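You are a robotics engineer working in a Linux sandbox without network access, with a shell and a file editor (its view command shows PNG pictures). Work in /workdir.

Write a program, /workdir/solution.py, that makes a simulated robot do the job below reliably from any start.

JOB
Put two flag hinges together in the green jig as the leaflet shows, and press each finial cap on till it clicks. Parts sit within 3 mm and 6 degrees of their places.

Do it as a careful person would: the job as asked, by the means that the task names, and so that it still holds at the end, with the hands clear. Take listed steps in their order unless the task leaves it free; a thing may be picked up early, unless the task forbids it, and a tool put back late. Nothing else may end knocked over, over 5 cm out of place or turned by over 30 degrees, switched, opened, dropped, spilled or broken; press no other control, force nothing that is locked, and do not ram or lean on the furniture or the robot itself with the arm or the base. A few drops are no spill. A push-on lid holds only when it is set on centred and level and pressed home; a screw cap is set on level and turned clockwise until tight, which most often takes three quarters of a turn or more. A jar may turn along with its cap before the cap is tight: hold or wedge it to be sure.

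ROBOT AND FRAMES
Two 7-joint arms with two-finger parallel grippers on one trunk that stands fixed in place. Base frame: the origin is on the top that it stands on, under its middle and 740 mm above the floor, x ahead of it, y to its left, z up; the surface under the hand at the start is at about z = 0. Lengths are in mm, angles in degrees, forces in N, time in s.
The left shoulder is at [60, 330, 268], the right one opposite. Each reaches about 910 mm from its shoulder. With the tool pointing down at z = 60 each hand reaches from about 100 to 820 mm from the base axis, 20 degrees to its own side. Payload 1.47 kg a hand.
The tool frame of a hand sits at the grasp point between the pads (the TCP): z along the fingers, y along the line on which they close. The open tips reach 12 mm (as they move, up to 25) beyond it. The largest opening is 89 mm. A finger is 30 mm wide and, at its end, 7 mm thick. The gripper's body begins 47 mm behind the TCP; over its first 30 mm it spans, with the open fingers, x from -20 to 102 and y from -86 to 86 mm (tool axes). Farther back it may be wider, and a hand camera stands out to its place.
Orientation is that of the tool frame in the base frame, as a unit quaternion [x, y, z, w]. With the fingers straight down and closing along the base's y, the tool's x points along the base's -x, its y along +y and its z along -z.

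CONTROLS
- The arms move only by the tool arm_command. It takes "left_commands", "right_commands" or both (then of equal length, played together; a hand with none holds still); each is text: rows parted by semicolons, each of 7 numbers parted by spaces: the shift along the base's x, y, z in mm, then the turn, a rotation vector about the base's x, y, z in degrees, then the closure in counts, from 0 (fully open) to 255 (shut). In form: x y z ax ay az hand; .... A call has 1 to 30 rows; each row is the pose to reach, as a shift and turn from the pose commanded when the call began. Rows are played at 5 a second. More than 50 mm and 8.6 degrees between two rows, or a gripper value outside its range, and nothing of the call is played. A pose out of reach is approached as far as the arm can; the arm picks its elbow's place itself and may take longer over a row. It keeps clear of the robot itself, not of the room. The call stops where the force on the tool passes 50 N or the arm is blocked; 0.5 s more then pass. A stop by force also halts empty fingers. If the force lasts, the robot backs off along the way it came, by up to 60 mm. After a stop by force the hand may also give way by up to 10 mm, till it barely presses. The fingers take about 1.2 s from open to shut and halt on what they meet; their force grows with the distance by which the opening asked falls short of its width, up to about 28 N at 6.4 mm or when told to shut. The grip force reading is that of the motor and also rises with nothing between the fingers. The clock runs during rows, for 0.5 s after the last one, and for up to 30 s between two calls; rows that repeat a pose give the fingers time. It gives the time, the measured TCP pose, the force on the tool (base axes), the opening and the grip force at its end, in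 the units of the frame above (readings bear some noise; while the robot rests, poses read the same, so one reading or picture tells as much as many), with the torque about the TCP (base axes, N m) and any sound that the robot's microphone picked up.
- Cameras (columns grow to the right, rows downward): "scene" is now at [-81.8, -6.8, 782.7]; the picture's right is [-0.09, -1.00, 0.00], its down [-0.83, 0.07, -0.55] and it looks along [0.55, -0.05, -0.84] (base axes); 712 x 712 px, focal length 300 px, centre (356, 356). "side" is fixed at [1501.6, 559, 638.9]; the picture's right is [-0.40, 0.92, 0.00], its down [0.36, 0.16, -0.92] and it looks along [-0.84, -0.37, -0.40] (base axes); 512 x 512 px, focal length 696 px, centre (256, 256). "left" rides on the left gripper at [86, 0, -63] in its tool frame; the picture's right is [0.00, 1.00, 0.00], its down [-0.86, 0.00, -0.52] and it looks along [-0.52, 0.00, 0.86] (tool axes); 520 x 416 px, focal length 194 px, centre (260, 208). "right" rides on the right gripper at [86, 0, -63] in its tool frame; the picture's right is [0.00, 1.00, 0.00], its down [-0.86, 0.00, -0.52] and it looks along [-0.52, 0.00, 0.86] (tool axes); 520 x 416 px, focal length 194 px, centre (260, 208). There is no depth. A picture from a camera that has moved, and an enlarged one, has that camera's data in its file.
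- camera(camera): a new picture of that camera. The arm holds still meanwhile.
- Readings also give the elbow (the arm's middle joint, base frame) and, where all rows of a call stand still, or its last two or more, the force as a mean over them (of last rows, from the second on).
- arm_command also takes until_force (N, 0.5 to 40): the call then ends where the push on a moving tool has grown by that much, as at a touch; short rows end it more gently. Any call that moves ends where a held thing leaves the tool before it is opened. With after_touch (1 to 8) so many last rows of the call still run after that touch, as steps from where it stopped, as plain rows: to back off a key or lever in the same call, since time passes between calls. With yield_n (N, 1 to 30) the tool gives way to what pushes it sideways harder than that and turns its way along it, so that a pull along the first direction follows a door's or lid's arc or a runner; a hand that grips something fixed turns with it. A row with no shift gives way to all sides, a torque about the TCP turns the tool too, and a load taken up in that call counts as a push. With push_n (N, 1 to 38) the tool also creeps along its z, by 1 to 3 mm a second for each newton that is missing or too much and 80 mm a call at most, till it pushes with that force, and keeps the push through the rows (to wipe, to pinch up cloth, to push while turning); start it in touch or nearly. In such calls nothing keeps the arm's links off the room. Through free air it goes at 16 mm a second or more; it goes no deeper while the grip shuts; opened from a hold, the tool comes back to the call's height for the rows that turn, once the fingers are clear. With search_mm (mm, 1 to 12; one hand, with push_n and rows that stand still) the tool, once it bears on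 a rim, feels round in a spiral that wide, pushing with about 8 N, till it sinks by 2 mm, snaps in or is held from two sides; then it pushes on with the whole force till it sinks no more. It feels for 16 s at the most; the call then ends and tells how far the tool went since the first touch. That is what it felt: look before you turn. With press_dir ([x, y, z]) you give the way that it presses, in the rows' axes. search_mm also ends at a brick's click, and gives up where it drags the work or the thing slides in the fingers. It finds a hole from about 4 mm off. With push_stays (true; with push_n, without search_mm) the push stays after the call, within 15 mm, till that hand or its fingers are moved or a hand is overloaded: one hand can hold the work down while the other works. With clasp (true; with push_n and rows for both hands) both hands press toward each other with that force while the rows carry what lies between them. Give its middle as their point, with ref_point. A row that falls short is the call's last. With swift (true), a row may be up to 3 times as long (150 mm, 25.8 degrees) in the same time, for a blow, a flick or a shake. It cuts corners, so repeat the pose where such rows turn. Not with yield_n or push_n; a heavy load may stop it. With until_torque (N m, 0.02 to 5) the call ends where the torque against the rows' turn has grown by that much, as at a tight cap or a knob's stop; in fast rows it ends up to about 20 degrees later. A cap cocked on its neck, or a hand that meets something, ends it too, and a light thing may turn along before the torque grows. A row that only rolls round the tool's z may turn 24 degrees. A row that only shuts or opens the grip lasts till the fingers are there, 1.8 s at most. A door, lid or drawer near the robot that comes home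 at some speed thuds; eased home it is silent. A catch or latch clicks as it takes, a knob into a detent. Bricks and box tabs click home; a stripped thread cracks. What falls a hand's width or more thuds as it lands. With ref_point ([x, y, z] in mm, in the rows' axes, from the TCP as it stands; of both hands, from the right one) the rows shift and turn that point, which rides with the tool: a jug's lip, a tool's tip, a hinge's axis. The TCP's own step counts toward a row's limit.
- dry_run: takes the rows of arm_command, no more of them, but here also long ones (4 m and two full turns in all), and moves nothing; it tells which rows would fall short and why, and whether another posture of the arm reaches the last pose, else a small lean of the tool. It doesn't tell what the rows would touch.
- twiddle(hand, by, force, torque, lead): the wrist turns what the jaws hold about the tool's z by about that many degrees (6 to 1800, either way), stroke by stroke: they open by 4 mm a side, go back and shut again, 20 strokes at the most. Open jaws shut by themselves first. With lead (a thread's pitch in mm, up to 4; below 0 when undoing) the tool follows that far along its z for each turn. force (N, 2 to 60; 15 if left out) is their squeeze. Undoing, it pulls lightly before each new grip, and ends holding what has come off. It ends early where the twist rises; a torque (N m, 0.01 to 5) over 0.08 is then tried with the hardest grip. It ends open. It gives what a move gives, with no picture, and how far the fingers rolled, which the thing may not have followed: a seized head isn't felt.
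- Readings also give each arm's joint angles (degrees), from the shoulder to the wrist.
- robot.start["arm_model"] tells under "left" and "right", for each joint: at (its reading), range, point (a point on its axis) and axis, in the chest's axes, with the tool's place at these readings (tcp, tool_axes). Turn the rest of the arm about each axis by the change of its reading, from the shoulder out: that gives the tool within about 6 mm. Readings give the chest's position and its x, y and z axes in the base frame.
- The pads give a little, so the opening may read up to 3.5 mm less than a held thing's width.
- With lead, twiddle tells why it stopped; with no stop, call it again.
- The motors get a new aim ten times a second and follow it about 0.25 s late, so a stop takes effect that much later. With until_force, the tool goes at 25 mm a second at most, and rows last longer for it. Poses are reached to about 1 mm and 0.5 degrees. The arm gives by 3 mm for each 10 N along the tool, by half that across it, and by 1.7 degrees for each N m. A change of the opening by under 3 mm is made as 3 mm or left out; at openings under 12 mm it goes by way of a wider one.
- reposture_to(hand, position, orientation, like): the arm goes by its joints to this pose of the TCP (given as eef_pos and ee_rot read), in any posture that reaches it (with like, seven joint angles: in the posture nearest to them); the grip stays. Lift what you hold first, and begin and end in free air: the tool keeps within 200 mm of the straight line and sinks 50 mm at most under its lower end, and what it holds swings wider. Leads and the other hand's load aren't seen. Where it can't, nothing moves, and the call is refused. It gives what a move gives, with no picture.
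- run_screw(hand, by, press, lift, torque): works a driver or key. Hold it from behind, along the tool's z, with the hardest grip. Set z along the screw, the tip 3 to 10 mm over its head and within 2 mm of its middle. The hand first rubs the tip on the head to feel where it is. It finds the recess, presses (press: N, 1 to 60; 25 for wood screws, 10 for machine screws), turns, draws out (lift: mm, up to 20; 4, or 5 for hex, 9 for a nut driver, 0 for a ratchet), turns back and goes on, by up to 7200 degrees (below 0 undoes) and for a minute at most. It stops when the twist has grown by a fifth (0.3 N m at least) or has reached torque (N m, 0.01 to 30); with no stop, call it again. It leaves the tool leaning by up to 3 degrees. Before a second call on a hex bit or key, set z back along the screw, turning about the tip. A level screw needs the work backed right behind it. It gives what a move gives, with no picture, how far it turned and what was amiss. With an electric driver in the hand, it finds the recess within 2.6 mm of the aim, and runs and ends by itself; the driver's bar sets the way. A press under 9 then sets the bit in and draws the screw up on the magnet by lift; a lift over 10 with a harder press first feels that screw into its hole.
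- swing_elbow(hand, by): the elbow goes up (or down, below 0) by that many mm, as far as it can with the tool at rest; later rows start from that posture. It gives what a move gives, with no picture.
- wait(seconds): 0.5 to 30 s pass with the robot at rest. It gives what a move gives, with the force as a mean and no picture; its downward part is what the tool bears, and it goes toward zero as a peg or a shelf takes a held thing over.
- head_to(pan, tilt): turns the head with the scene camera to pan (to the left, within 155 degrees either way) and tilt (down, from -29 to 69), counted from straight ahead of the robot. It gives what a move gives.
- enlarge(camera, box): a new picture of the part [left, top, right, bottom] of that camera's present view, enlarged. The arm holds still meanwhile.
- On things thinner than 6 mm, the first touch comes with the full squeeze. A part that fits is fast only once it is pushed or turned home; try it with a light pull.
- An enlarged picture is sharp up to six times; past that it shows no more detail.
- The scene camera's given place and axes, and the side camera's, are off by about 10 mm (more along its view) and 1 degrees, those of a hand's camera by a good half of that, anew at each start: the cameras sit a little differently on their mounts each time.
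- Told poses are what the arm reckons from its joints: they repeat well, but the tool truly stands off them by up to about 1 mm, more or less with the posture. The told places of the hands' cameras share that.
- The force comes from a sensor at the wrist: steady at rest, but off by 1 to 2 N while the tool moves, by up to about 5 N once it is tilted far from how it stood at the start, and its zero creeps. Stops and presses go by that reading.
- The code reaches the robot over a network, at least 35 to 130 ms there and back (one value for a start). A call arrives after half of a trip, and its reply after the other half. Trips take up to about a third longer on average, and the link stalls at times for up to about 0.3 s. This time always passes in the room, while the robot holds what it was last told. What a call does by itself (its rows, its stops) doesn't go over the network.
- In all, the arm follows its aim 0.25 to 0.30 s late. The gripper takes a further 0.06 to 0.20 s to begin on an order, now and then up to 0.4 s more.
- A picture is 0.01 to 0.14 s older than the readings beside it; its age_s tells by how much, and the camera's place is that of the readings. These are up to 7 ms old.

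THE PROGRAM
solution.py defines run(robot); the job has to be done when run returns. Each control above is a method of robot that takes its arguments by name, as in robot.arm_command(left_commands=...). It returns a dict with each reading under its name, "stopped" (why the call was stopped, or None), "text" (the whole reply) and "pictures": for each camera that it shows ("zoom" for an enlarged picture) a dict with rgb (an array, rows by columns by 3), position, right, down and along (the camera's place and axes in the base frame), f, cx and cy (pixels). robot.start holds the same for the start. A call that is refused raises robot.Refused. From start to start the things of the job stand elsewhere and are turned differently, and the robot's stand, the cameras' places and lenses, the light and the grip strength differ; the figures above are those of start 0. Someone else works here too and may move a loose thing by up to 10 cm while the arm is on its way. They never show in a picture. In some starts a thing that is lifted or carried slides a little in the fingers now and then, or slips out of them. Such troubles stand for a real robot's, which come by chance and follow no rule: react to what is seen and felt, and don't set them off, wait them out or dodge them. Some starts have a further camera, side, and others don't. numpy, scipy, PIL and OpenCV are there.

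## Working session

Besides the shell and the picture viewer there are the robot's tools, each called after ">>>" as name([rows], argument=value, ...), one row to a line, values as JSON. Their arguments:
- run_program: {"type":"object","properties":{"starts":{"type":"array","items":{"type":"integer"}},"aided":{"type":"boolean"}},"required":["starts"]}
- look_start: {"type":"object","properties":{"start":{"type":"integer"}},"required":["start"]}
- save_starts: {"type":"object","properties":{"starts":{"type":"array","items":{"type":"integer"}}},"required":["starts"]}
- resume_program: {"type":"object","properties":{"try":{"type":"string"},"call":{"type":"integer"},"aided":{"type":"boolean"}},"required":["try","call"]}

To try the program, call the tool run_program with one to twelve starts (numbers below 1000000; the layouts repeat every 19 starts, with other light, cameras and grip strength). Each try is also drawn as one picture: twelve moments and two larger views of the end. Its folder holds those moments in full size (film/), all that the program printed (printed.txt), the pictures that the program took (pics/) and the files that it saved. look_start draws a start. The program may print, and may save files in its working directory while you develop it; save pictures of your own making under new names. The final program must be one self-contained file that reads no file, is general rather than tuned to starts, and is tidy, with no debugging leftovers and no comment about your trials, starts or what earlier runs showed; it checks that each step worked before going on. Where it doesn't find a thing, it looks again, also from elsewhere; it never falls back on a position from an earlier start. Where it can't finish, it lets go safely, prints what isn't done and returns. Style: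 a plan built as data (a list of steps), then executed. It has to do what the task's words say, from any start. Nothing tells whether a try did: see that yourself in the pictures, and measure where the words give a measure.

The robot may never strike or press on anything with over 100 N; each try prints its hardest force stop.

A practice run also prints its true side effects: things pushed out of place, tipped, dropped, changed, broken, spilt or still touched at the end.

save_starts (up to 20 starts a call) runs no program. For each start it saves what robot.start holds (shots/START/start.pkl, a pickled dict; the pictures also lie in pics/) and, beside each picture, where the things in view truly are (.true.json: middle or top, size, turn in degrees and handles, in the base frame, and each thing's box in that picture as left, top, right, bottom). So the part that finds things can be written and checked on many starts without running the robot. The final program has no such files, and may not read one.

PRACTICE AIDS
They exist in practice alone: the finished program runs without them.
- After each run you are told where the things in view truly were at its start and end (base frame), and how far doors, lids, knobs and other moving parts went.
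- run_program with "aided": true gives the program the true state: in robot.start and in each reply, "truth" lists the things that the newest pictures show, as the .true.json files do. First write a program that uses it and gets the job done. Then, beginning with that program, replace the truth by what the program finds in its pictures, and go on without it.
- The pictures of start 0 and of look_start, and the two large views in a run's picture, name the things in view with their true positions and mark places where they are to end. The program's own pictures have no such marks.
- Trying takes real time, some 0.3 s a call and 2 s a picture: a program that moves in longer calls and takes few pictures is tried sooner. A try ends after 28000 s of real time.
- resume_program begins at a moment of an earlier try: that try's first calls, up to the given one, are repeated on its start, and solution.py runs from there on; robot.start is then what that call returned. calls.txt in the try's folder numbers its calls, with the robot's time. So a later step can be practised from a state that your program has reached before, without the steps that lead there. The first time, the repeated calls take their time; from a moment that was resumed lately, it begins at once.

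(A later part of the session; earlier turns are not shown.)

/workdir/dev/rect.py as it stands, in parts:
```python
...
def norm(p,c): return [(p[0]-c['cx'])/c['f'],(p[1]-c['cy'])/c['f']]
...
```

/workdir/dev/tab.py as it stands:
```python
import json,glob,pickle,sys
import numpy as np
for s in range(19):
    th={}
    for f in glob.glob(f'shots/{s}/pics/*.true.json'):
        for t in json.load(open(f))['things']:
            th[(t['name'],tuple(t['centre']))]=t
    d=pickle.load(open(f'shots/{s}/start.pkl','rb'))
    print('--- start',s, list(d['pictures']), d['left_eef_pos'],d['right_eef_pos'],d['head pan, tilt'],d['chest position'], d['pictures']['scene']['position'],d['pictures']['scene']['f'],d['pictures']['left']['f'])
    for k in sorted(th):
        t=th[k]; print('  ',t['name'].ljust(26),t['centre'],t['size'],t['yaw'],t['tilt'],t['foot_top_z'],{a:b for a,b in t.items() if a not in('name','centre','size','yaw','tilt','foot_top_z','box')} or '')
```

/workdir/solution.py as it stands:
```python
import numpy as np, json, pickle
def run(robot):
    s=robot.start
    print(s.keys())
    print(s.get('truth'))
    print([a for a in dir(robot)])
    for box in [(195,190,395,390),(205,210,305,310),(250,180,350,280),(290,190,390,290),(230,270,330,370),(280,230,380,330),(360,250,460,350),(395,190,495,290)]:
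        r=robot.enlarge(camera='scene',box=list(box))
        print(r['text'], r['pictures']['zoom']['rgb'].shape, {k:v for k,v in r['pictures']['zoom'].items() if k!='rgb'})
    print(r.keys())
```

```bash
cd /workdir; cat > dev/base.py <<'E'
import numpy as np, json, pickle, time, os
from scipy.spatial.transform import Rotation as Rot
def down(yaw, tilt=0):
    # tool z down, tool x at heading yaw; tilt>0: z leans toward tool x
    return Rot.from_euler('z',yaw+180,degrees=True)*Rot.from_quat([0,1,0,0])*Rot.from_euler('y',tilt,degrees=True)
class B:
    def __init__(s,robot):
        s.r=robot; s.last=robot.start; s.grip={'left':0,'right':0}; s.log=[]
    def pose(s,h): return np.array(s.last[h+'_eef_pos']),Rot.from_quat(s.last[h+'_ee_rot'])
    def move(s,h,p=None,R=None,g=None,step=40,astep=8,show=False,**kw):
        if g is not None: s.grip[h]=g
        while True:
            p0,R0=s.pose(h)
            d=np.zeros(3) if p is None else np.array(p,float)-p0
            w=np.zeros(3) if R is None else (R*R0.inv()).as_rotvec(degrees=True)
            n=int(max(1,np.ceil(np.linalg.norm(d)/step),np.ceil(np.linalg.norm(w)/astep)))
            rows=';'.join(' '.join('%.2f'%v for v in [*(d*i/n),*(w*i/n)])+' %d'%s.grip[h] for i in range(1,min(n,30)+1))
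            t=time.time()
            s.last=s.r.arm_command(**{h+'_commands':rows},**kw)
            s.log.append({k:v for k,v in s.last.items() if k!='pictures'})
            if show: print(s.last['text'],list(s.last),list(s.last.get('pictures',{})))
            print(h,'->',None if p is None else np.round(p,1),s.last[h+'_eef_pos'],'F',s.last[h+'_contact_force'],'gap',s.last[h+'_finger_gap'],s.last[h+'_gripper_force'],s.last[h+'_joint angles'],s.last['stopped'],'t',s.last['time_s'],'wall %.2f'%(time.time()-t))
            if n<=30 or s.last['stopped']: return s.last
    def zoom(s,cam,P,half):
        c=s.r.camera(camera=cam)['pictures'][cam]
        v=np.array(P,float)-c['position']; z=v@c['along']
        u=c['cx']+c['f']*(v@c['right'])/z; w=c['cy']+c['f']*(v@c['down'])/z
        H,W=c['rgb'].shape[:2]
        u=np.clip(u,half,W-half);w=np.clip(w,half,H-half)
        t=time.time()
        r=s.r.enlarge(camera=cam,box=[int(u-half),int(w-half),int(u+half),int(w+half)])
        print('zoom',r['text'],r['pictures']['zoom']['rgb'].shape,'wall %.2f'%(time.time()-t))
        return r['pictures']['zoom']
E
cat dev/base.py > solution.py; cat >> solution.py <<'E'
def run(robot):
    b=B(robot)
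    print(os.getcwd())
    b.move('left',[400,100,250],down(180),show=True)
    b.zoom('side',[400,100,300],60)
    b.move('left',g=255,show=True)
    b.zoom('side',[400,100,300],60)
    robot.camera(camera='left')
    b.move('left',[400,100,250],down(180-67))
    b.zoom('side',[400,100,300],60)
    b.move('left',[400,100,250],down(180+23),g=0)
    for g in [0,64,128,160,192,224,255]:
        b.move('left',g=g)
        b.zoom('side',[400,100,300],60)
        b.zoom('left',[400,100,250],104)
    print(robot.dry_run(left_commands='0 0 0 0 0 0 0; 500 0 0 0 0 0 0')['text'])
    print(robot.dry_run(left_commands='-400 -100 -200 0 0 0 0')['text'])
    r=robot.head_to(pan=0,tilt=69); print(r['text'],list(r['pictures']))
    b.zoom('side',[0,0,200],150)
    pickle.dump(b.log,open('log.pkl','wb'))
E
```

```text
(no output)
```

>>> run_program(starts=[0])

```text
start 0: the program ran to its end; ended at 21 s after 51 calls; force stops 0; side effects: none; picture: runs/004_start0/film.png
truly, at the start (base frame, mm): headed hinge pin middle [283.0, 168.0, 60.0], turned -165.0 degrees; flag leaf middle [656.0, 60.0, 27.0], turned -14.0 degrees; flag leaf middle [769.0, -13.0, 32.0], turned -130.0 degrees; red thrust ring middle [512.0, -117.0, 11.0], turned 130.0 degrees; brass washer middle [185.0, 143.0, 28.0], turned -165.0 degrees; headed hinge pin middle [235.0, 156.0, 60.0], turned -165.0 degrees; flag leaf middle [682.0, -26.0, 32.0], turned 124.0 degrees; flag leaf middle [524.0, -72.0, 20.0], turned 121.0 degrees; red thrust ring middle [387.0, -71.0, 4.0], turned 33.0 degrees; brass washer middle [138.0, 130.0, 28.0], turned -165.0 degrees; black finial cap middle [257.0, -93.0, 9.0], turned -39.0 degrees; black finial cap middle [377.0, 122.0, 9.0], turned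 154.0 degrees; flag hinge pair leaflet middle [587.0, -265.0, 133.0], turned -169.0 degrees; wooden pin board middle [222.0, 116.0, 17.0], turned -165.0 degrees
truly, at the end (base frame, mm): headed hinge pin middle [283.0, 168.0, 60.0], turned -165.0 degrees; flag leaf middle [656.0, 60.0, 27.0], turned -14.0 degrees; flag leaf middle [769.0, -13.0, 32.0], turned -130.0 degrees; red thrust ring middle [512.0, -117.0, 11.0], turned 130.0 degrees; brass washer middle [185.0, 143.0, 28.0], turned -165.0 degrees; headed hinge pin middle [235.0, 156.0, 60.0], turned -165.0 degrees; flag leaf middle [682.0, -26.0, 32.0], turned 124.0 degrees; flag leaf middle [524.0, -72.0, 20.0], turned 121.0 degrees; red thrust ring middle [387.0, -71.0, 4.0], turned 33.0 degrees; brass washer middle [138.0, 130.0, 28.0], turned -165.0 degrees; black finial cap middle [257.0, -93.0, 9.0], turned -39.0 degrees; black finial cap middle [377.0, 122.0, 9.0], turned 154.0 degrees; wooden pin board middle [222.0, 116.0, 17.0], turned -165.0 degrees; flag hinge pair leaflet middle [587.0, -265.0, 133.0], turned -169.0 degrees
124.2, -30.3, 74.3, -97.2] None t 13.5 wall 0.77
zoom 4.27 times; it has an f, cx and cy of its own (512, 512, 3) wall 0.44
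zoom 2.00 times; it has an f, cx and cy of its own (416, 520, 3) wall 0.37
left -> None [400.3, 100.6, 250.1] F [-0.1, -0.1, -0.1] gap 33.6 0.0 [110.0, -32.9, -63.8, 124.2, -30.4, 74.3, -97.2] None t 15.0 wall 0.81
zoom 4.27 times; it has an f, cx and cy of its own (512, 512, 3) wall 0.41
zoom 2.00 times; it has an f, cx and cy of its own (416, 520, 3) wall 0.35
left -> None [400.2, 100.6, 250.1] F [-0.2, -0.3, 0.0] gap 21.6 0.0 [110.0, -32.9, -63.8, 124.2, -30.4, 74.3, -97.2] None t 16.6 wall 0.73
zoom 4.27 times; it has an f, cx and cy of its own (512, 512, 3) wall 0.43
zoom 2.00 times; it has an f, cx and cy of its own (416, 520, 3) wall 0.35
left -> None [400.2, 100.6, 250.0] F [-0.3, -0.2, -0.1] gap 10.4 0.0 [110.0, -32.9, -63.8, 124.2, -30.4, 74.3, -97.2] None t 18.1 wall 0.72
zoom 4.27 times; it has an f, cx and cy of its own (512, 512, 3) wall 0.41
zoom 2.00 times; it has an f, cx and cy of its own (416, 520, 3) wall 0.37
left -> None [400.2, 100.6, 250.0] F [0.0, -0.5, -0.1] gap 0.0 22.6 [110.0, -32.9, -63.8, 124.2, -30.4, 74.3, -97.2] None t 19.6 wall 0.80
zoom 4.27 times; it has an f, cx and cy of its own (512, 512, 3) wall 0.47
zoom 2.00 times; it has an f, cx and cy of its own (416, 520, 3) wall 0.35
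left hand would fall short: row 2 (row 2: joint 1 at its end (1 is at the shoulder); short by 212.0 mm and 0.0 degrees; no clear posture reaches the last pose from here)
left hand would fall short: row 1 (row 1: the arm would meet the robot's body; short by 115.0 mm and 0.0 degrees; no clear posture reaches the last pose from here)
time_s: 21.3
left_eef_pos: [400.2, 100.6, 250.0]
left_ee_rot: [-0.202, 0.979, 0.001, -0.001]
left_contact_force: [0.1, -0.3, -0.1]
left_moment: [0.04, 0.02, 0.0]
left_finger_gap: 0.0
left_gripper_force: 22.8
left_joint angles: [110.0, -32.9, -63.8, 124.2, -30.4, 74.3, -97.2]
left_elbow: [151.9, 445.0, 526.9]
right_eef_pos: [377.4, -104.5, 321.3]
right_ee_rot: [0.0, 1.0, 0.0, 0.0]
right_contact_force: [0.0, 0.0, 0.2]
right_moment: [-0.01, 0.01, 0.0]
right_finger_gap: 88.8
right_gripper_force: 0.1
right_joint angles: [53.7, -18.2, -15.5, 119.4, -4.9, 78.3, -140.1]
right_elbow: [46.0, -372.9, 561.8]
chest position: [0.2, -0.1, 267.9]
chest axes: [[1.0, 0.0, 0.0], [0.0, 1.0, 0.0], [0.0, 0.0, 1.0]]
head pan, tilt: [0.1, 68.7] []
zoom 1.71 times; it has an f, cx and cy of its own (512, 512, 3) wall 0.73
```

```bash
cd /workdir; d=$(ls -d runs/*|tail -1); cat $d/printed.txt; ls $d $d/pics
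```

```text
/workdir/runs/004_start0
time_s: 1.6
left_eef_pos: [399.9, 99.8, 250.0]
left_ee_rot: [0.0, 1.0, 0.001, 0.0]
left_contact_force: [0.1, -0.5, -0.2]
left_moment: [0.07, 0.02, 0.01]
left_finger_gap: 88.8
left_gripper_force: 0.0
left_joint angles: [64.1, -13.7, -27.7, 125.9, -6.9, 66.5, -140.1]
left_elbow: [72.2, 362.1, 564.1]
right_eef_pos: [377.5, -104.7, 321.3]
right_ee_rot: [0.0, 1.0, 0.0, 0.0]
right_contact_force: [0.0, -0.1, 0.0]
right_moment: [0.01, 0.0, 0.0]
right_finger_gap: 88.8
right_gripper_force: 0.0
right_joint angles: [53.7, -18.2, -15.6, 119.4, -4.9, 78.2, -140.1]
right_elbow: [46.0, -372.9, 561.8]
left joints allow a turn about the tool's z of: [80.0, -320.0]
chest position: [0.2, -0.1, 267.9]
chest axes: [[1.0, 0.0, 0.0], [0.0, 1.0, 0.0], [0.0, 0.0, 1.0]]
head pan, tilt: [-5.0, 56.8] ['stopped', 'text', 'time_s', 'left_eef_pos', 'left_ee_rot', 'left_contact_force', 'left_moment', 'left_finger_gap', 'left_gripper_force', 'left_joint angles', 'left_elbow', 'right_eef_pos', 'right_ee_rot', 'right_contact_force', 'right_moment', 'right_finger_gap', 'right_gripper_force', 'right_joint angles', 'right_elbow', "left joints allow a turn about the tool's z of", 'chest position', 'chest axes', 'head pan, tilt', 'pictures'] []
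left -> [400 100 250] [399.9, 99.8, 250.0] F [0.1, -0.5, -0.2] gap 88.8 0.0 [64.1, -13.7, -27.7, 125.9, -6.9, 66.5, -140.1] None t 1.6 wall 1.01
zoom 4.27 times; it has an f, cx and cy of its own (512, 512, 3) wall 0.64
time_s: 3.8
left_eef_pos: [399.8, 99.8, 250.1]
left_ee_rot: [0.0, 1.0, 0.001, 0.0]
left_contact_force: [-0.1, -0.6, -0.4]
left_mean force: [-0.03, -0.4, -0.34]
left_moment: [0.08, -0.01, 0.01]
left_finger_gap: 0.0
left_gripper_force: 20.1
left_joint angles: [64.1, -13.7, -27.7, 126.0, -7.0, 66.4, -140.1]
left_elbow: [70.9, 362.9, 564.2]
right_eef_pos: [377.4, -104.5, 321.3]
right_ee_rot: [0.0, 1.0, 0.0, 0.0]
right_contact_force: [0.0, 0.1, 0.0]
right_mean force: [0.0, 0.01, 0.0]
right_moment: [-0.01, 0.01, 0.0]
right_finger_gap: 88.8
right_gripper_force: 0.0
right_joint angles: [53.7, -18.2, -15.5, 119.4, -4.9, 78.3, -140.1]
right_elbow: [46.0, -372.9, 561.8]
left joints allow a turn about the tool's z of: [80.0, -320.0]
chest position: [0.2, -0.1, 267.9]
chest axes: [[1.0, 0.0, 0.0], [0.0, 1.0, 0.0], [0.0, 0.0, 1.0]]
head pan, tilt: [-5.0, 56.8] ['stopped', 'text', 'time_s', 'left_eef_pos', 'left_ee_rot', 'left_contact_force', 'left_mean force', 'left_moment', 'left_finger_gap', 'left_gripper_force', 'left_joint angles', 'left_elbow', 'right_eef_pos', 'right_ee_rot', 'right_contact_force', 'right_mean force', 'right_moment', 'right_finger_gap', 'right_gripper_force', 'right_joint angles', 'right_elbow', "left joints allow a turn about the tool's z of", 'chest position', 'chest axes', 'head pan, tilt', 'pictures'] []
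left -> None [399.8, 99.8, 250.1] F [-0.1, -0.6, -0.4] gap 0.0 20.1 [64.1, -13.7, -27.7, 126.0, -7.0, 66.4, -140.1] None t 3.8 wall 1.33
zoom 4.27 times; it has an f, cx and cy of its own (512, 512, 3) wall 0.43
left -> [400 100 250] [400.2, 100.0, 249.7] F [-0.2, -0.2, 0.0] gap 0.0 20.0 [122.6, -50.9, -66.5, 122.5, -45.5, 85.3, -175.4] None t 6.4 wall 1.73
zoom 4.27 times; it has an f, cx and cy of its own (512, 512, 3) wall 0.41
left -> [400 100 250] [400.3, 100.6, 250.2] F [0.1, -0.2, -0.1] gap 88.4 0.1 [109.9, -32.9, -63.7, 124.2, -30.3, 74.3, -97.1] None t 9.6 wall 2.03
left -> None [400.2, 100.5, 250.3] F [0.1, 0.0, 0.3] gap 88.4 0.0 [110.0, -32.9, -63.8, 124.2, -30.3, 74.3, -97.2] None t 10.4 wall 0.50
zoom 4.27 times; it has an f, cx and cy of its own (512, 512, 3) wall 0.41
zoom 2.00 times; it has an f, cx and cy of its own (416, 520, 3) wall 0.44
left -> None [400.2, 100.5, 250.2] F [-0.1, -0.3, 0.2] gap 66.4 0.0 [110.0, -32.9, -63.8, 124.2, -30.3, 74.3, -97.2] None t 11.9 wall 0.69
zoom 4.27 times; it has an f, cx and cy of its own (512, 512, 3) wall 0.40
zoom 2.00 times; it has an f, cx and cy of its own (416, 520, 3) wall 0.35
left -> None [400.2, 100.5, 250.2] F [0.0, -0.4, 0.2] gap 44.4 0.1 [110.0, -32.9, -63.8, 124.2, -30.3, 74.3, -97.2] None t 13.5 wall 0.77
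zoom 4.27 times; it has an f, cx and cy of its own (512, 512, 3) wall 0.44
zoom 2.00 times; it has an f, cx and cy of its own (416, 520, 3) wall 0.37
left -> None [400.3, 100.6, 250.1] F [-0.1, -0.1, -0.1] gap 33.6 0.0 [110.0, -32.9, -63.8, 124.2, -30.4, 74.3, -97.2] None t 15.0 wall 0.81
zoom 4.27 times; it has an f, cx and cy of its own (512, 512, 3) wall 0.41
zoom 2.00 times; it has an f, cx and cy of its own (416, 520, 3) wall 0.35
left -> None [400.2, 100.6, 250.1] F [-0.2, -0.3, 0.0] gap 21.6 0.0 [110.0, -32.9, -63.8, 124.2, -30.4, 74.3, -97.2] None t 16.6 wall 0.73
zoom 4.27 times; it has an f, cx and cy of its own (512, 512, 3) wall 0.43
zoom 2.00 times; it has an f, cx and cy of its own (416, 520, 3) wall 0.35
left -> None [400.2, 100.6, 250.0] F [-0.3, -0.2, -0.1] gap 10.4 0.0 [110.0, -32.9, -63.8, 124.2, -30.4, 74.3, -97.2] None t 18.1 wall 0.72
zoom 4.27 times; it has an f, cx and cy of its own (512, 512, 3) wall 0.41
zoom 2.00 times; it has an f, cx and cy of its own (416, 520, 3) wall 0.37
left -> None [400.2, 100.6, 250.0] F [0.0, -0.5, -0.1] gap 0.0 22.6 [110.0, -32.9, -63.8, 124.2, -30.4, 74.3, -97.2] None t 19.6 wall 0.80
zoom 4.27 times; it has an f, cx and cy of its own (512, 512, 3) wall 0.47
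zoom 2.00 times; it has an f, cx and cy of its own (416, 520, 3) wall 0.35
left hand would fall short: row 2 (row 2: joint 1 at its end (1 is at the shoulder); short by 212.0 mm and 0.0 degrees; no clear posture reaches the last pose from here)
left hand would fall short: row 1 (row 1: the arm would meet the robot's body; short by 115.0 mm and 0.0 degrees; no clear posture reaches the last pose from here)
time_s: 21.3
left_eef_pos: [400.2, 100.6, 250.0]
left_ee_rot: [-0.202, 0.979, 0.001, -0.001]
left_contact_force: [0.1, -0.3, -0.1]
left_moment: [0.04, 0.02, 0.0]
left_finger_gap: 0.0
left_gripper_force: 22.8
left_joint angles: [110.0, -32.9, -63.8, 124.2, -30.4, 74.3, -97.2]
left_elbow: [151.9, 445.0, 526.9]
right_eef_pos: [377.4, -104.5, 321.3]
right_ee_rot: [0.0, 1.0, 0.0, 0.0]
right_contact_force: [0.0, 0.0, 0.2]
right_moment: [-0.01, 0.01, 0.0]
right_finger_gap: 88.8
right_gripper_force: 0.1
right_joint angles: [53.7, -18.2, -15.5, 119.4, -4.9, 78.3, -140.1]
right_elbow: [46.0, -372.9, 561.8]
chest position: [0.2, -0.1, 267.9]
chest axes: [[1.0, 0.0, 0.0], [0.0, 1.0, 0.0], [0.0, 0.0, 1.0]]
head pan, tilt: [0.1, 68.7] []
zoom 1.71 times; it has an f, cx and cy of its own (512, 512, 3) wall 0.73
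runs/004_start0:
calls.txt
film
film.png
log.pkl
pics
printed.txt
solution.py

runs/004_start0/pics:
000_left.json
000_left.png
000_right.json
000_right.png
000_scene.json
000_scene.png
000_side.json
000_side.png
002_side.json
002_side.png
003_zoom.json
003_zoom.png
005_side.json
005_side.png
006_zoom.json
006_zoom.png
007_left.json
007_left.png
010_side.json
010_side.png
011_zoom.json
011_zoom.png
014_side.json
014_side.png
015_zoom.json
015_zoom.png
016_left.json
016_left.png
017_zoom.json
017_zoom.png
020_side.json
020_side.png
021_zoom.json
021_zoom.png
022_left.json
022_left.png
023_zoom.json
023_zoom.png
025_side.json
025_side.png
026_zoom.json
026_zoom.png
027_left.json
027_left.png
028_zoom.json
028_zoom.png
030_side.json
030_side.png
031_zoom.json
031_zoom.png
032_left.json
032_left.png
033_zoom.json
033_zoom.png
035_side.json
035_side.png
036_zoom.json
036_zoom.png
037_left.json
037_left.png
038_zoom.json
038_zoom.png
041_side.json
041_side.png
042_zoom.json
042_zoom.png
043_left.json
043_left.png
044_zoom.json
044_zoom.png
046_side.json
046_side.png
047_zoom.json
047_zoom.png
048_left.json
048_left.png
049_zoom.json
049_zoom.png
053_side.json
053_side.png
054_zoom.json
054_zoom.png
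```

```bash
cd /workdir; cat > dev/mo.py <<'E'
#!/usr/bin/env python3
# usage: mo.py out cols size files...
import cv2,numpy as np,sys,os
out,cols,size=sys.argv[1],int(sys.argv[2]),int(sys.argv[3]);ims=[]
for f in sys.argv[4:]:
    im=cv2.imread(f);k=size/max(im.shape[:2]);im=cv2.resize(im,None,fx=k,fy=k,interpolation=cv2.INTER_AREA if k<1 else cv2.INTER_CUBIC)
    g=float(os.environ.get('G',1)); im=(255*(im/255.)**g).astype(np.uint8)
    cv2.putText(im,os.path.basename(f)[:-4],(4,14),0,.5,(0,255,255),1);ims.append(im)
H=max(i.shape[0] for i in ims);W=max(i.shape[1] for i in ims)
ims=[np.pad(i,((0,H-i.shape[0]),(0,W-i.shape[1]),(0,0))) for i in ims]
while len(ims)%cols: ims.append(ims[0]*0)
cv2.imwrite(out,np.vstack([np.hstack(ims[i:i+cols]) for i in range(0,len(ims),cols)]))
E
chmod +x dev/mo.py; cd runs/004_start0/pics; G=0.7 ../../../dev/mo.py /workdir/dev/v.png 4 480 003_zoom.png 006_zoom.png 011_zoom.png 015_zoom.png 036_zoom.png 054_zoom.png 016_left.png 037_left.png 028_zoom.png 038_zoom.png 044_zoom.png 049_zoom.png
```

```text
(no output)
```

View /workdir/dev/v.png

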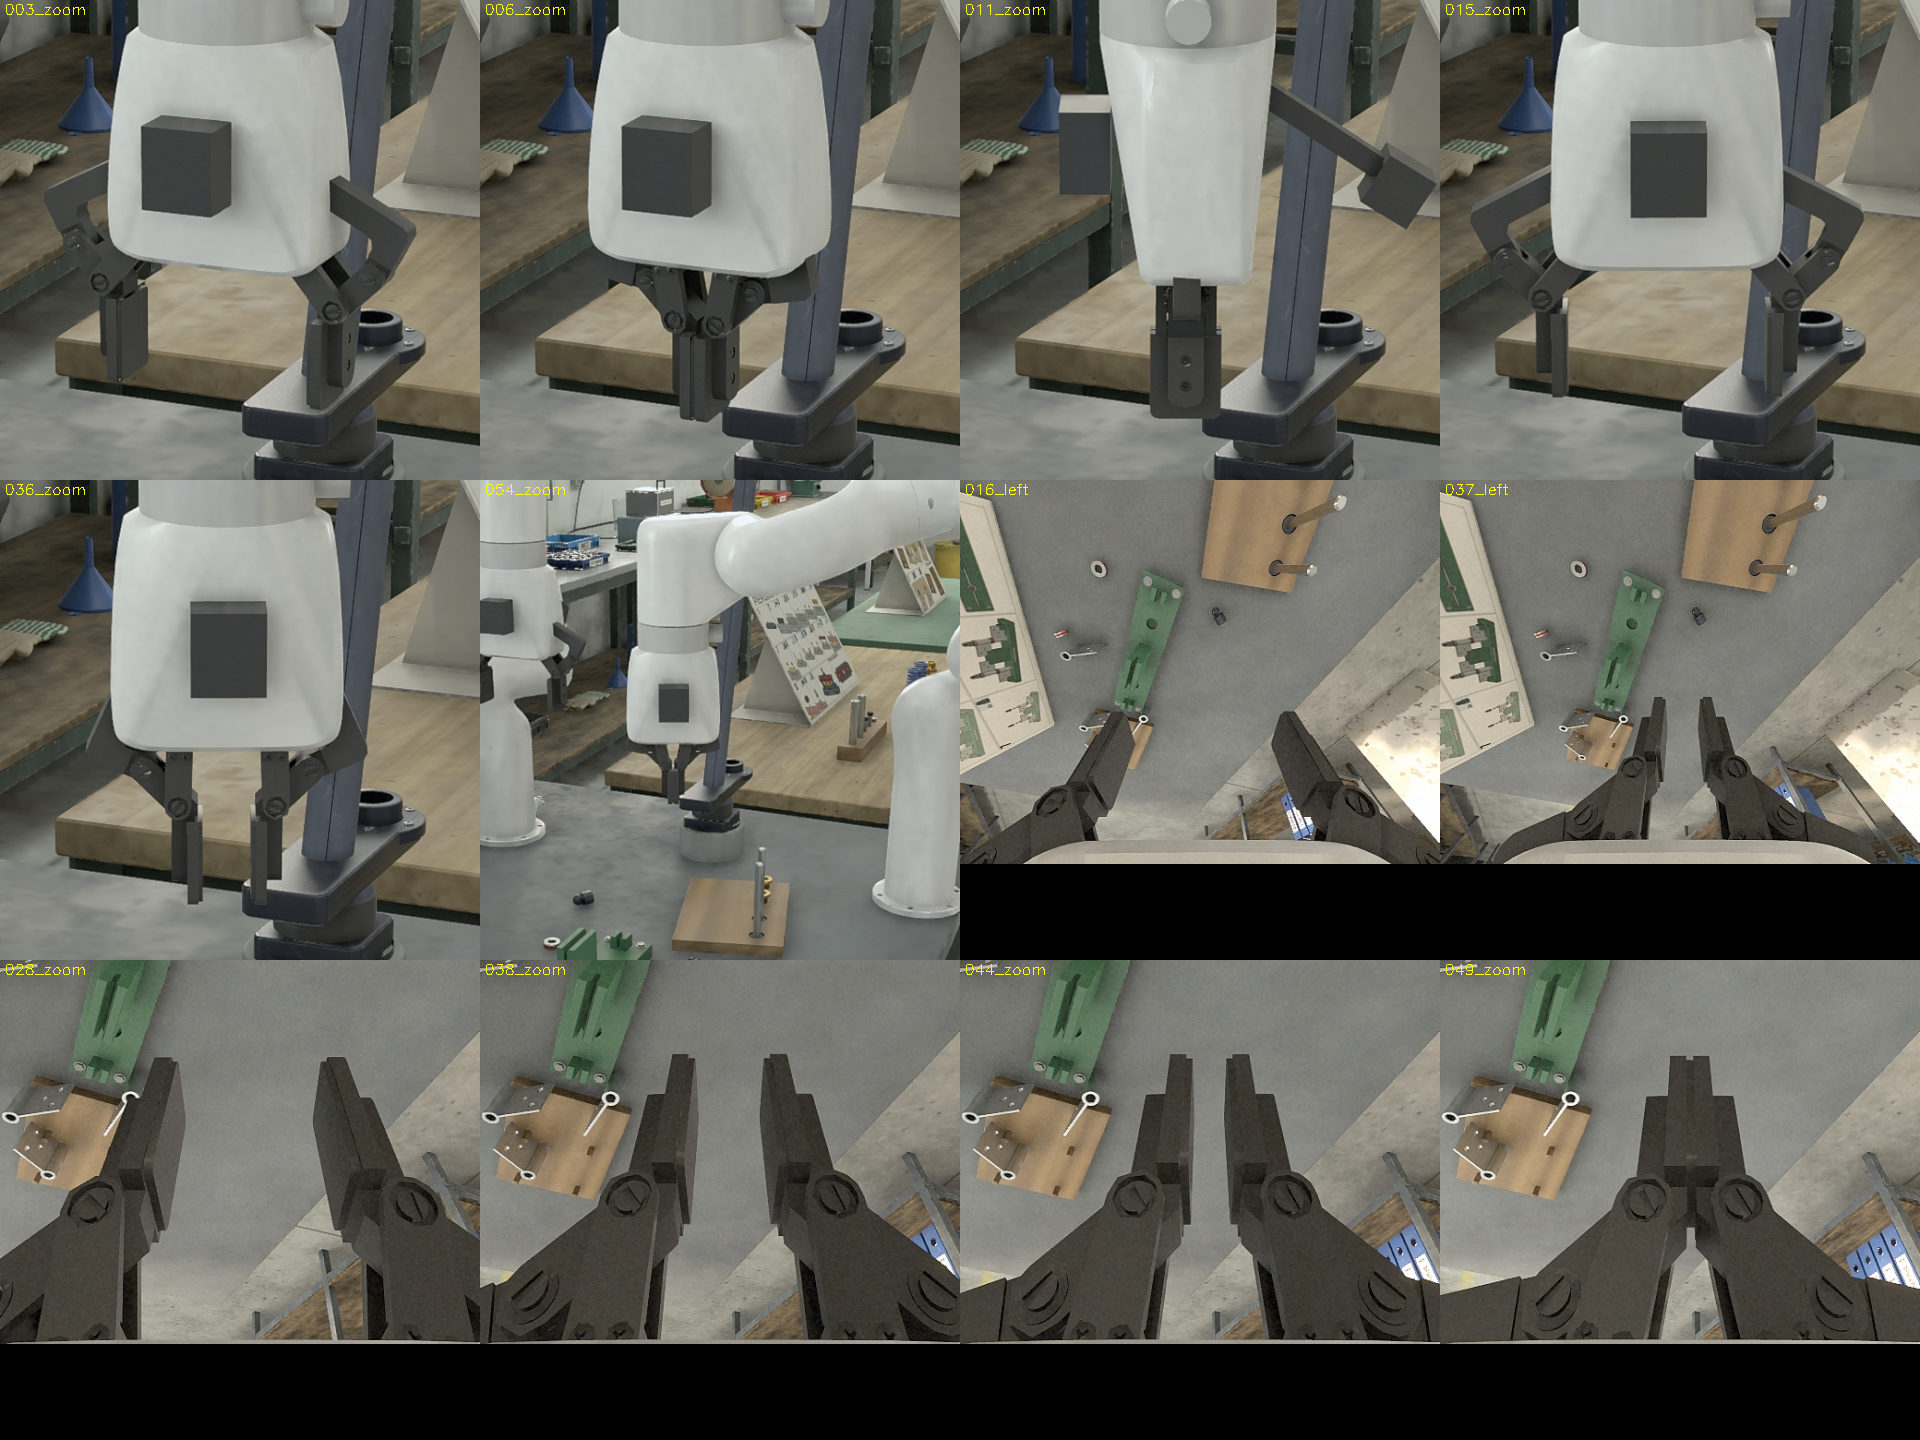

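```bash
cd /workdir
cat > dev/kin.py <<'E'
import numpy as np
from scipy.spatial.transform import Rotation as Rot
def skew(a):
    return np.array([[0,-a[2],a[1]],[a[2],0,-a[0]],[-a[1],a[0],0.]])
class Chain:
    def __init__(s,start,h):
        m=start['arm_model'][h]; o=np.array(start['chest position']); A=np.array(start['chest axes'])
        s.at=np.array(m['at']); s.lo,s.hi=np.array(m['range']).T
        s.pt=np.array(m['point'])@A+o; s.ax=np.array(m['axis'])@A; s.ax/=np.linalg.norm(s.ax,axis=1)[:,None]
        s.tcp=np.array(m['tcp'])@A+o; s.R=(np.array(m['tool_axes'])@A).T
        s.K=[skew(a) for a in s.ax]
    def fk(s,q):
        q=np.atleast_2d(q); n=len(q); t=np.radians(q-s.at)
        R=np.tile(np.eye(3),(n,1,1)); p=np.zeros((n,3)); P=[];Ax=[]
        for j in range(7):
            P.append(R@s.pt[j]+p); Ax.append(R@s.ax[j])
            K=s.K[j]; Rj=np.eye(3)+np.sin(t[:,j])[:,None,None]*K+(1-np.cos(t[:,j]))[:,None,None]*(K@K)
            R=R@Rj; p=P[-1]-R@s.pt[j]
        return R@s.tcp+p,R@s.R,np.stack(P,1),np.stack(Ax,1)
    def ik(s,p,R,q0,it=60):
        q=np.array(np.atleast_2d(q0),float)
        for i in range(it):
            x,X,P,Ax=s.fk(q)
            e=np.hstack([(p-x)/300,Rot.from_matrix(R@X.transpose(0,2,1)).as_rotvec()])
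            J=np.concatenate([np.cross(Ax,x[:,None]-P)/300,Ax],2).transpose(0,2,1)
            J[:,:,2]*=0.1
            dq=(J.transpose(0,2,1)@np.linalg.solve(J@J.transpose(0,2,1)+1e-3*np.eye(6),e[...,None]))[...,0]
            dq[:,2]*=0.1
            dq=np.degrees(dq); dq*=np.minimum(1,20/np.abs(dq).max(1).clip(1e-9))[:,None]
            q=q+dq; q[:,6]=(q[:,6]+180)%360-180; q[:,:6]=np.clip(q[:,:6],s.lo[:6],s.hi[:6])
        return q,np.abs(e).max(1)
    def seed(s,p):
        d=p-s.pt[0]; return np.array([np.degrees(np.arctan2(d[1],d[0]))*s.ax[0,2],0,0,110,0,70,0])
E
python3 - <<'E'
import sys,pickle;sys.path.insert(0,'/workdir/dev')
from kin import *
np.set_printoptions(precision=2,suppress=True,linewidth=150)
st=pickle.load(open('/workdir/shots/0/start.pkl','rb'));L=pickle.load(open('/workdir/runs/004_start0/log.pkl','rb'))
for h in('left','right'):
    c=Chain(st,h)
    for r in L[:4]: print(c.fk(np.array(r[h+'_joint angles']))[0]-r[h+'_eef_pos'])
    for q in ([0,0,0,0,0,0,0],[0,0,0,90,0,90,0]):
        x,X,P,A=c.fk(np.array(q,float));print(q,x,X[0].T.ravel());print(np.hstack([P[0],A[0]]))
E
```

```text
[[0.45 0.39 0.3 ]]
[[ 0.61  0.64 -0.4 ]]
[[0.89 0.37 0.2 ]]
[[ 0.05 -0.18  0.22]]
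[0, 0, 0, 0, 0, 0, 0] [[ -40.64  329.86 1150.27]] [-1. -0.  0.  0. -1.  0.  0.  0.  1.]
[[  60.2   329.9   267.9     0.      0.     -1.  ]
 [  60.2   329.9   267.9    -0.      1.      0.  ]
 [  60.2   329.88  560.97   -0.     -0.     -1.  ]
 [ 112.76  329.9   560.96   -0.      1.      0.  ]
 [  35.29  329.87  903.48   -0.     -0.     -1.  ]
 [  35.29  329.87  903.48   -0.      1.      0.  ]
 [ -40.66  329.85 1000.47   -0.     -0.     -1.  ]]
[0, 0, 0, 90, 0, 90, 0] [[531.2  329.93 391.64]] [ 1.  0. -0.  0. -1. -0. -0.  0. -1.]
[[ 60.2  329.9  267.9    0.     0.    -1.  ]
 [ 60.2  329.9  267.9   -0.     1.     0.  ]
 [ 60.2  329.88 560.97  -0.    -0.    -1.  ]
 [112.76 329.9  560.96  -0.     1.     0.  ]
 [455.28 329.92 638.43  -1.    -0.     0.  ]
 [455.28 329.92 638.43  -0.     1.    -0.  ]
 [531.23 329.92 541.44   0.    -0.     1.  ]]
[[ 0.44 -0.11 -0.36]]
[[-0.19 -0.05 -0.43]]
[[ 0.14  0.23 -0.39]]
[[0.18 0.17 0.32]]
[0, 0, 0, 0, 0, 0, 0] [[ -40.78 -330.12 1150.17]] [-1.  0. -0. -0. -1. -0. -0. -0.  1.]
[[  60.2  -330.1   267.9     0.      0.      1.  ]
 [  60.2  -330.1   267.9    -0.      1.      0.  ]
 [  60.25 -330.07  560.93    0.     -0.      1.  ]
 [ 112.77 -330.1   560.94    0.      1.      0.  ]
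 [  35.28 -330.11  903.38   -0.      0.      1.  ]
 [  35.28 -330.11  903.38    0.      1.     -0.  ]
 [ -40.76 -330.1  1000.37   -0.     -0.      1.  ]]
[0, 0, 0, 90, 0, 90, 0] [[ 531.26 -330.13  391.63]] [ 1.  0.  0.  0. -1.  0.  0. -0. -1.]
[[  60.2  -330.1   267.9     0.      0.      1.  ]
 [  60.2  -330.1   267.9    -0.      1.      0.  ]
 [  60.25 -330.07  560.93    0.     -0.      1.  ]
 [ 112.77 -330.1   560.94    0.      1.      0.  ]
 [ 455.21 -330.12  638.43    1.      0.      0.  ]
 [ 455.21 -330.12  638.43    0.      1.      0.  ]
 [ 531.24 -330.11  541.43    0.     -0.     -1.  ]]
```

```bash
cd /workdir; cat >> dev/base.py <<'E'
    def go(s,h,p,R,q3=0):
        c=Chain(s.r.start,h); q0=c.seed(np.array(p,float)); q0[2]=q3; q0[0]-=q3
        q,e=c.ik(np.array(p,float),R.as_matrix(),q0); q=q[0]
        t=time.time(); t0=s.last['time_s']; qa=np.array(s.last[h+'_joint angles'])
        try:
            s.last=s.r.reposture_to(hand=h,position=[float(v) for v in p],orientation=[float(v) for v in R.as_quat()],like=[float(v) for v in q])
        except s.r.Refused as ex:
            print('REFUSED',p,np.round(q),ex); return False
        s.log.append({k:v for k,v in s.last.items() if k!='pictures'})
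        print('go',h,np.round(p),'err',np.round(s.last[h+'_eef_pos']-np.array(p),1),'q',np.round(q),'dq',np.round(np.abs(s.last[h+'_joint angles']-q).max(),1),'travel',np.round(np.abs(q-qa).max()),s.last['stopped'],'dt %.1f wall %.2f'%(s.last['time_s']-t0,time.time()-t))
        return True
    def view(s,h,P,dist,yaw,tilt,halves):
        R=down(yaw,tilt); p=np.array(P,float)-R.apply(np.array([86,0,-63])+dist*np.array([-.3,0,.954]))
        if s.go(h,p,R):
            s.r.wait(seconds=0.5)
            for hf in halves: s.zoom(h,P,hf)
E
sed -i "s/^        print('zoom'.*//" dev/base.py
cat dev/kin.py dev/base.py > solution.py; cat >> solution.py <<'E'
def run(robot):
    b=B(robot)
    b.go('right',[100,-620,350],down(-90))
    print(b.last['text'][-400:])
    b.go('left',[420,250,150],down(180))
    for g in [0,128,190]:
        b.move('left',g=g); robot.wait(seconds=.5)
        robot.camera(camera='left')
        for box in ([0,208,260,416],[260,208,520,416],[130,208,390,416]): robot.enlarge(camera='left',box=box)
    b.move('left',g=0)
    b.go('left',[420,150,250],down(90))
    J=[485,22,30]
    for yaw,tilt in [(90,0),(90,-30),(0,17),(0,-20),(-60,17),(-170,-10),(170,17)]:
        b.view('left',J,280,yaw,tilt,[104,52])
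    for P,d,vs in [([420,28,17],190,[(180,10),(120,-20)]),([387,-71,4],150,[(180,17),(200,-25)]),([257,-93,9],150,[(141,-40),(90,17),(50,-20),(-39,-40)])]:
        for yaw,tilt in vs: b.view('left',P,d,yaw,tilt,[35])
        b.move('left',b.pose('left')[0]+[0,0,130])
    for P,d,vs in [([524,-72,30],230,[(30,17),(30,-15),(90,0)]),([283,168,110],150,[(0,-20),(30,17)]),([283,168,16],260,[(0,0),(-60,0)]),([185,143,28],240,[(-60,17),(-60,-10)]),([720,20,12],240,[(100,17),(150,0)])]:
        for yaw,tilt in vs: b.view('left',P,d,yaw,tilt,[35] if P[0]<700 else [104])
        b.move('left',b.pose('left')[0]+[0,0,80])
    b.view('left',[0,0,80],380,0,-40,[70])
    b.view('left',[0,0,80],380,-30,-50,[70])
    b.go('left',[350,400,350],down(0))
    b.go('left',[100,620,350],down(90))
    for pan in (0,-70,-155):
        robot.head_to(pan=pan,tilt=69)
        b.zoom('side',[0,0,80],50); print(robot.camera(camera='scene')['pictures']['scene']['position'])
    robot.head_to(pan=0,tilt=60);b.zoom('scene',[587,-265,133],100);b.zoom('scene',J,60)
    pickle.dump(b.log,open('log.pkl','wb'))
E
```

```text
(no output)
```

>>> run_program(starts=[0])

```text
start 0: the program ran to its end; ended at 149 s after 169 calls; force stops 0; side effects: none; picture: runs/005_start0/film.png
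truly, at the start (base frame, mm): headed hinge pin middle [283.0, 168.0, 60.0], turned -165.0 degrees; flag leaf middle [656.0, 60.0, 27.0], turned -14.0 degrees; flag leaf middle [769.0, -13.0, 32.0], turned -130.0 degrees; red thrust ring middle [512.0, -117.0, 11.0], turned 130.0 degrees; brass washer middle [185.0, 143.0, 28.0], turned -165.0 degrees; headed hinge pin middle [235.0, 156.0, 60.0], turned -165.0 degrees; flag leaf middle [682.0, -26.0, 32.0], turned 124.0 degrees; flag leaf middle [524.0, -72.0, 20.0], turned 121.0 degrees; red thrust ring middle [387.0, -71.0, 4.0], turned 33.0 degrees; brass washer middle [138.0, 130.0, 28.0], turned -165.0 degrees; black finial cap middle [257.0, -93.0, 9.0], turned -39.0 degrees; black finial cap middle [377.0, 122.0, 9.0], turned 154.0 degrees; flag hinge pair leaflet middle [587.0, -265.0, 133.0], turned -169.0 degrees; wooden pin board middle [222.0, 116.0, 17.0], turned -165.0 degrees
truly, at the end (base frame, mm): headed hinge pin middle [283.0, 168.0, 60.0], turned -165.0 degrees; flag leaf middle [656.0, 60.0, 27.0], turned -14.0 degrees; flag leaf middle [769.0, -13.0, 32.0], turned -130.0 degrees; red thrust ring middle [512.0, -117.0, 11.0], turned 130.0 degrees; brass washer middle [185.0, 143.0, 28.0], turned -165.0 degrees; headed hinge pin middle [235.0, 156.0, 60.0], turned -165.0 degrees; flag leaf middle [682.0, -26.0, 32.0], turned 124.0 degrees; flag leaf middle [524.0, -72.0, 20.0], turned 121.0 degrees; red thrust ring middle [387.0, -71.0, 4.0], turned 33.0 degrees; brass washer middle [138.0, 130.0, 28.0], turned -165.0 degrees; black finial cap middle [257.0, -93.0, 9.0], turned -39.0 degrees; black finial cap middle [377.0, 122.0, 9.0], turned 154.0 degrees
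. 79. 60.] dq 0.3 travel 33.0 None dt 3.5 wall 1.29
go left [524. -89. 186.] err [0.6 0.5 0.1] q [ 42.  33.  -0.  79.   0.  68. 132.] dq 1.7 travel 72.0 None dt 4.2 wall 1.77
left -> [524.6 -88.5 266.5] [524.1, -88.7, 265.7] F [-0.1, -0.1, -0.2] gap 88.8 0.0 [43.4, 31.7, -2.0, 67.4, 1.2, 80.9, 131.6] None t 103.1 wall 1.13
go left [272. 168. 199.] err [ 0.6  0.  -0.1] q [ 29. -24.  -0. 144.  10.  78.  26.] dq 0.5 travel 106.0 None dt 3.7 wall 2.19
go left [229. 137. 175.] err [ 0.6 -0.7 -0.1] q [ 62. -42.   1. 162. -19.  62. 102.] dq 2.8 travel 76.0 None dt 3.5 wall 1.38
left -> [229.4 136.  254.5] [228.6, 136.7, 254.1] F [0.5, 0.1, -1.1] gap 88.8 0.0 [59.7, -46.0, 3.2, 151.4, -15.1, 75.6, 95.8] None t 112.6 wall 0.67
go left [275. 168. 201.] err [ 0.5  0.  -0. ] q [ 37. -40.   0. 156.   0.  64.  37.] dq 1.4 travel 59.0 None dt 2.0 wall 1.36
go left [279. 175. 201.] err [ 0.1 -0.2 -0.2] q [ 35. -41.  -0. 156.  -0.  65. -25.] dq 0.3 travel 61.0 None dt 3.2 wall 1.25
left -> [279.1 174.7 280.8] [279.2, 175.3, 280.8] F [0.3, 0.0, -1.0] gap 88.8 0.1 [34.8, -42.3, 0.2, 143.8, 0.3, 78.5, -25.1] None t 120.2 wall 0.59
go left [154. 197. 183.] err [ 0.2 -0.4 -0.1] q [  51. -105.   -0.  181.    2.   87.   -9.] dq 16.2 travel 63.0 None dt 2.0 wall 1.10
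go left [193. 130. 194.] err [-0.1 -0.2  0.2] q [ 57. -37.   0. 153.  -1.  73.  -3.] dq 1.6 travel 69.0 None dt 3.5 wall 1.25
left -> [192.4 129.8 274.1] [192.3, 130.2, 274.3] F [0.3, -0.5, -0.7] gap 88.8 0.1 [54.7, -39.1, 1.6, 141.6, 0.5, 87.4, -4.1] None t 128.1 wall 0.73
REFUSED [730.75060638 -40.96971851 166.61513343] [ 33.  63.  -1.  32. -11.  94. 133.] it found no way there; nothing moved
REFUSED [732.12435565  13.         177.96      ] [ 25.  62.  -0.  32.   0.  86. 175.] it found no way there; nothing moved
left -> [192.3 130.2 354.3] [192.8, 129.9, 354.2] F [0.5, -0.6, -0.6] gap 88.8 0.1 [55.3, -37.1, 1.0, 127.2, 0.1, 99.8, -3.8] None t 129.5 wall 0.71
go left [214.  -0. 291.] err [ 0.4 -0.1  0.1] q [ 46.  -3.  -0. 113.  28.  99.  43.] dq 1.1 travel 47.0 None dt 1.7 wall 1.04
go left [ 214. -124.  251.] err [ 0.  -0.7 -0.1] q [ 58.  39.  -0.  64.  25. 121.  33.] dq 0.4 travel 49.0 None dt 3.0 wall 1.16
go left [350 400 350] err [-0.2  0.5 -0.1] q [-14. -35.  -0. 128.  -0.  87. -14.] dq 0.7 travel 74.0 None dt 3.7 wall 1.56
go left [100 620 350] err [-0.2  0.2 -0.1] q [-82. -36.   0. 129.   0.  87.   8.] dq 2.2 travel 69.0 None dt 2.1 wall 1.36
[-98.4   0.  768.2]
[-138.9  -57.9  768.2]
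[-215.4  -26.3  768.1]
```

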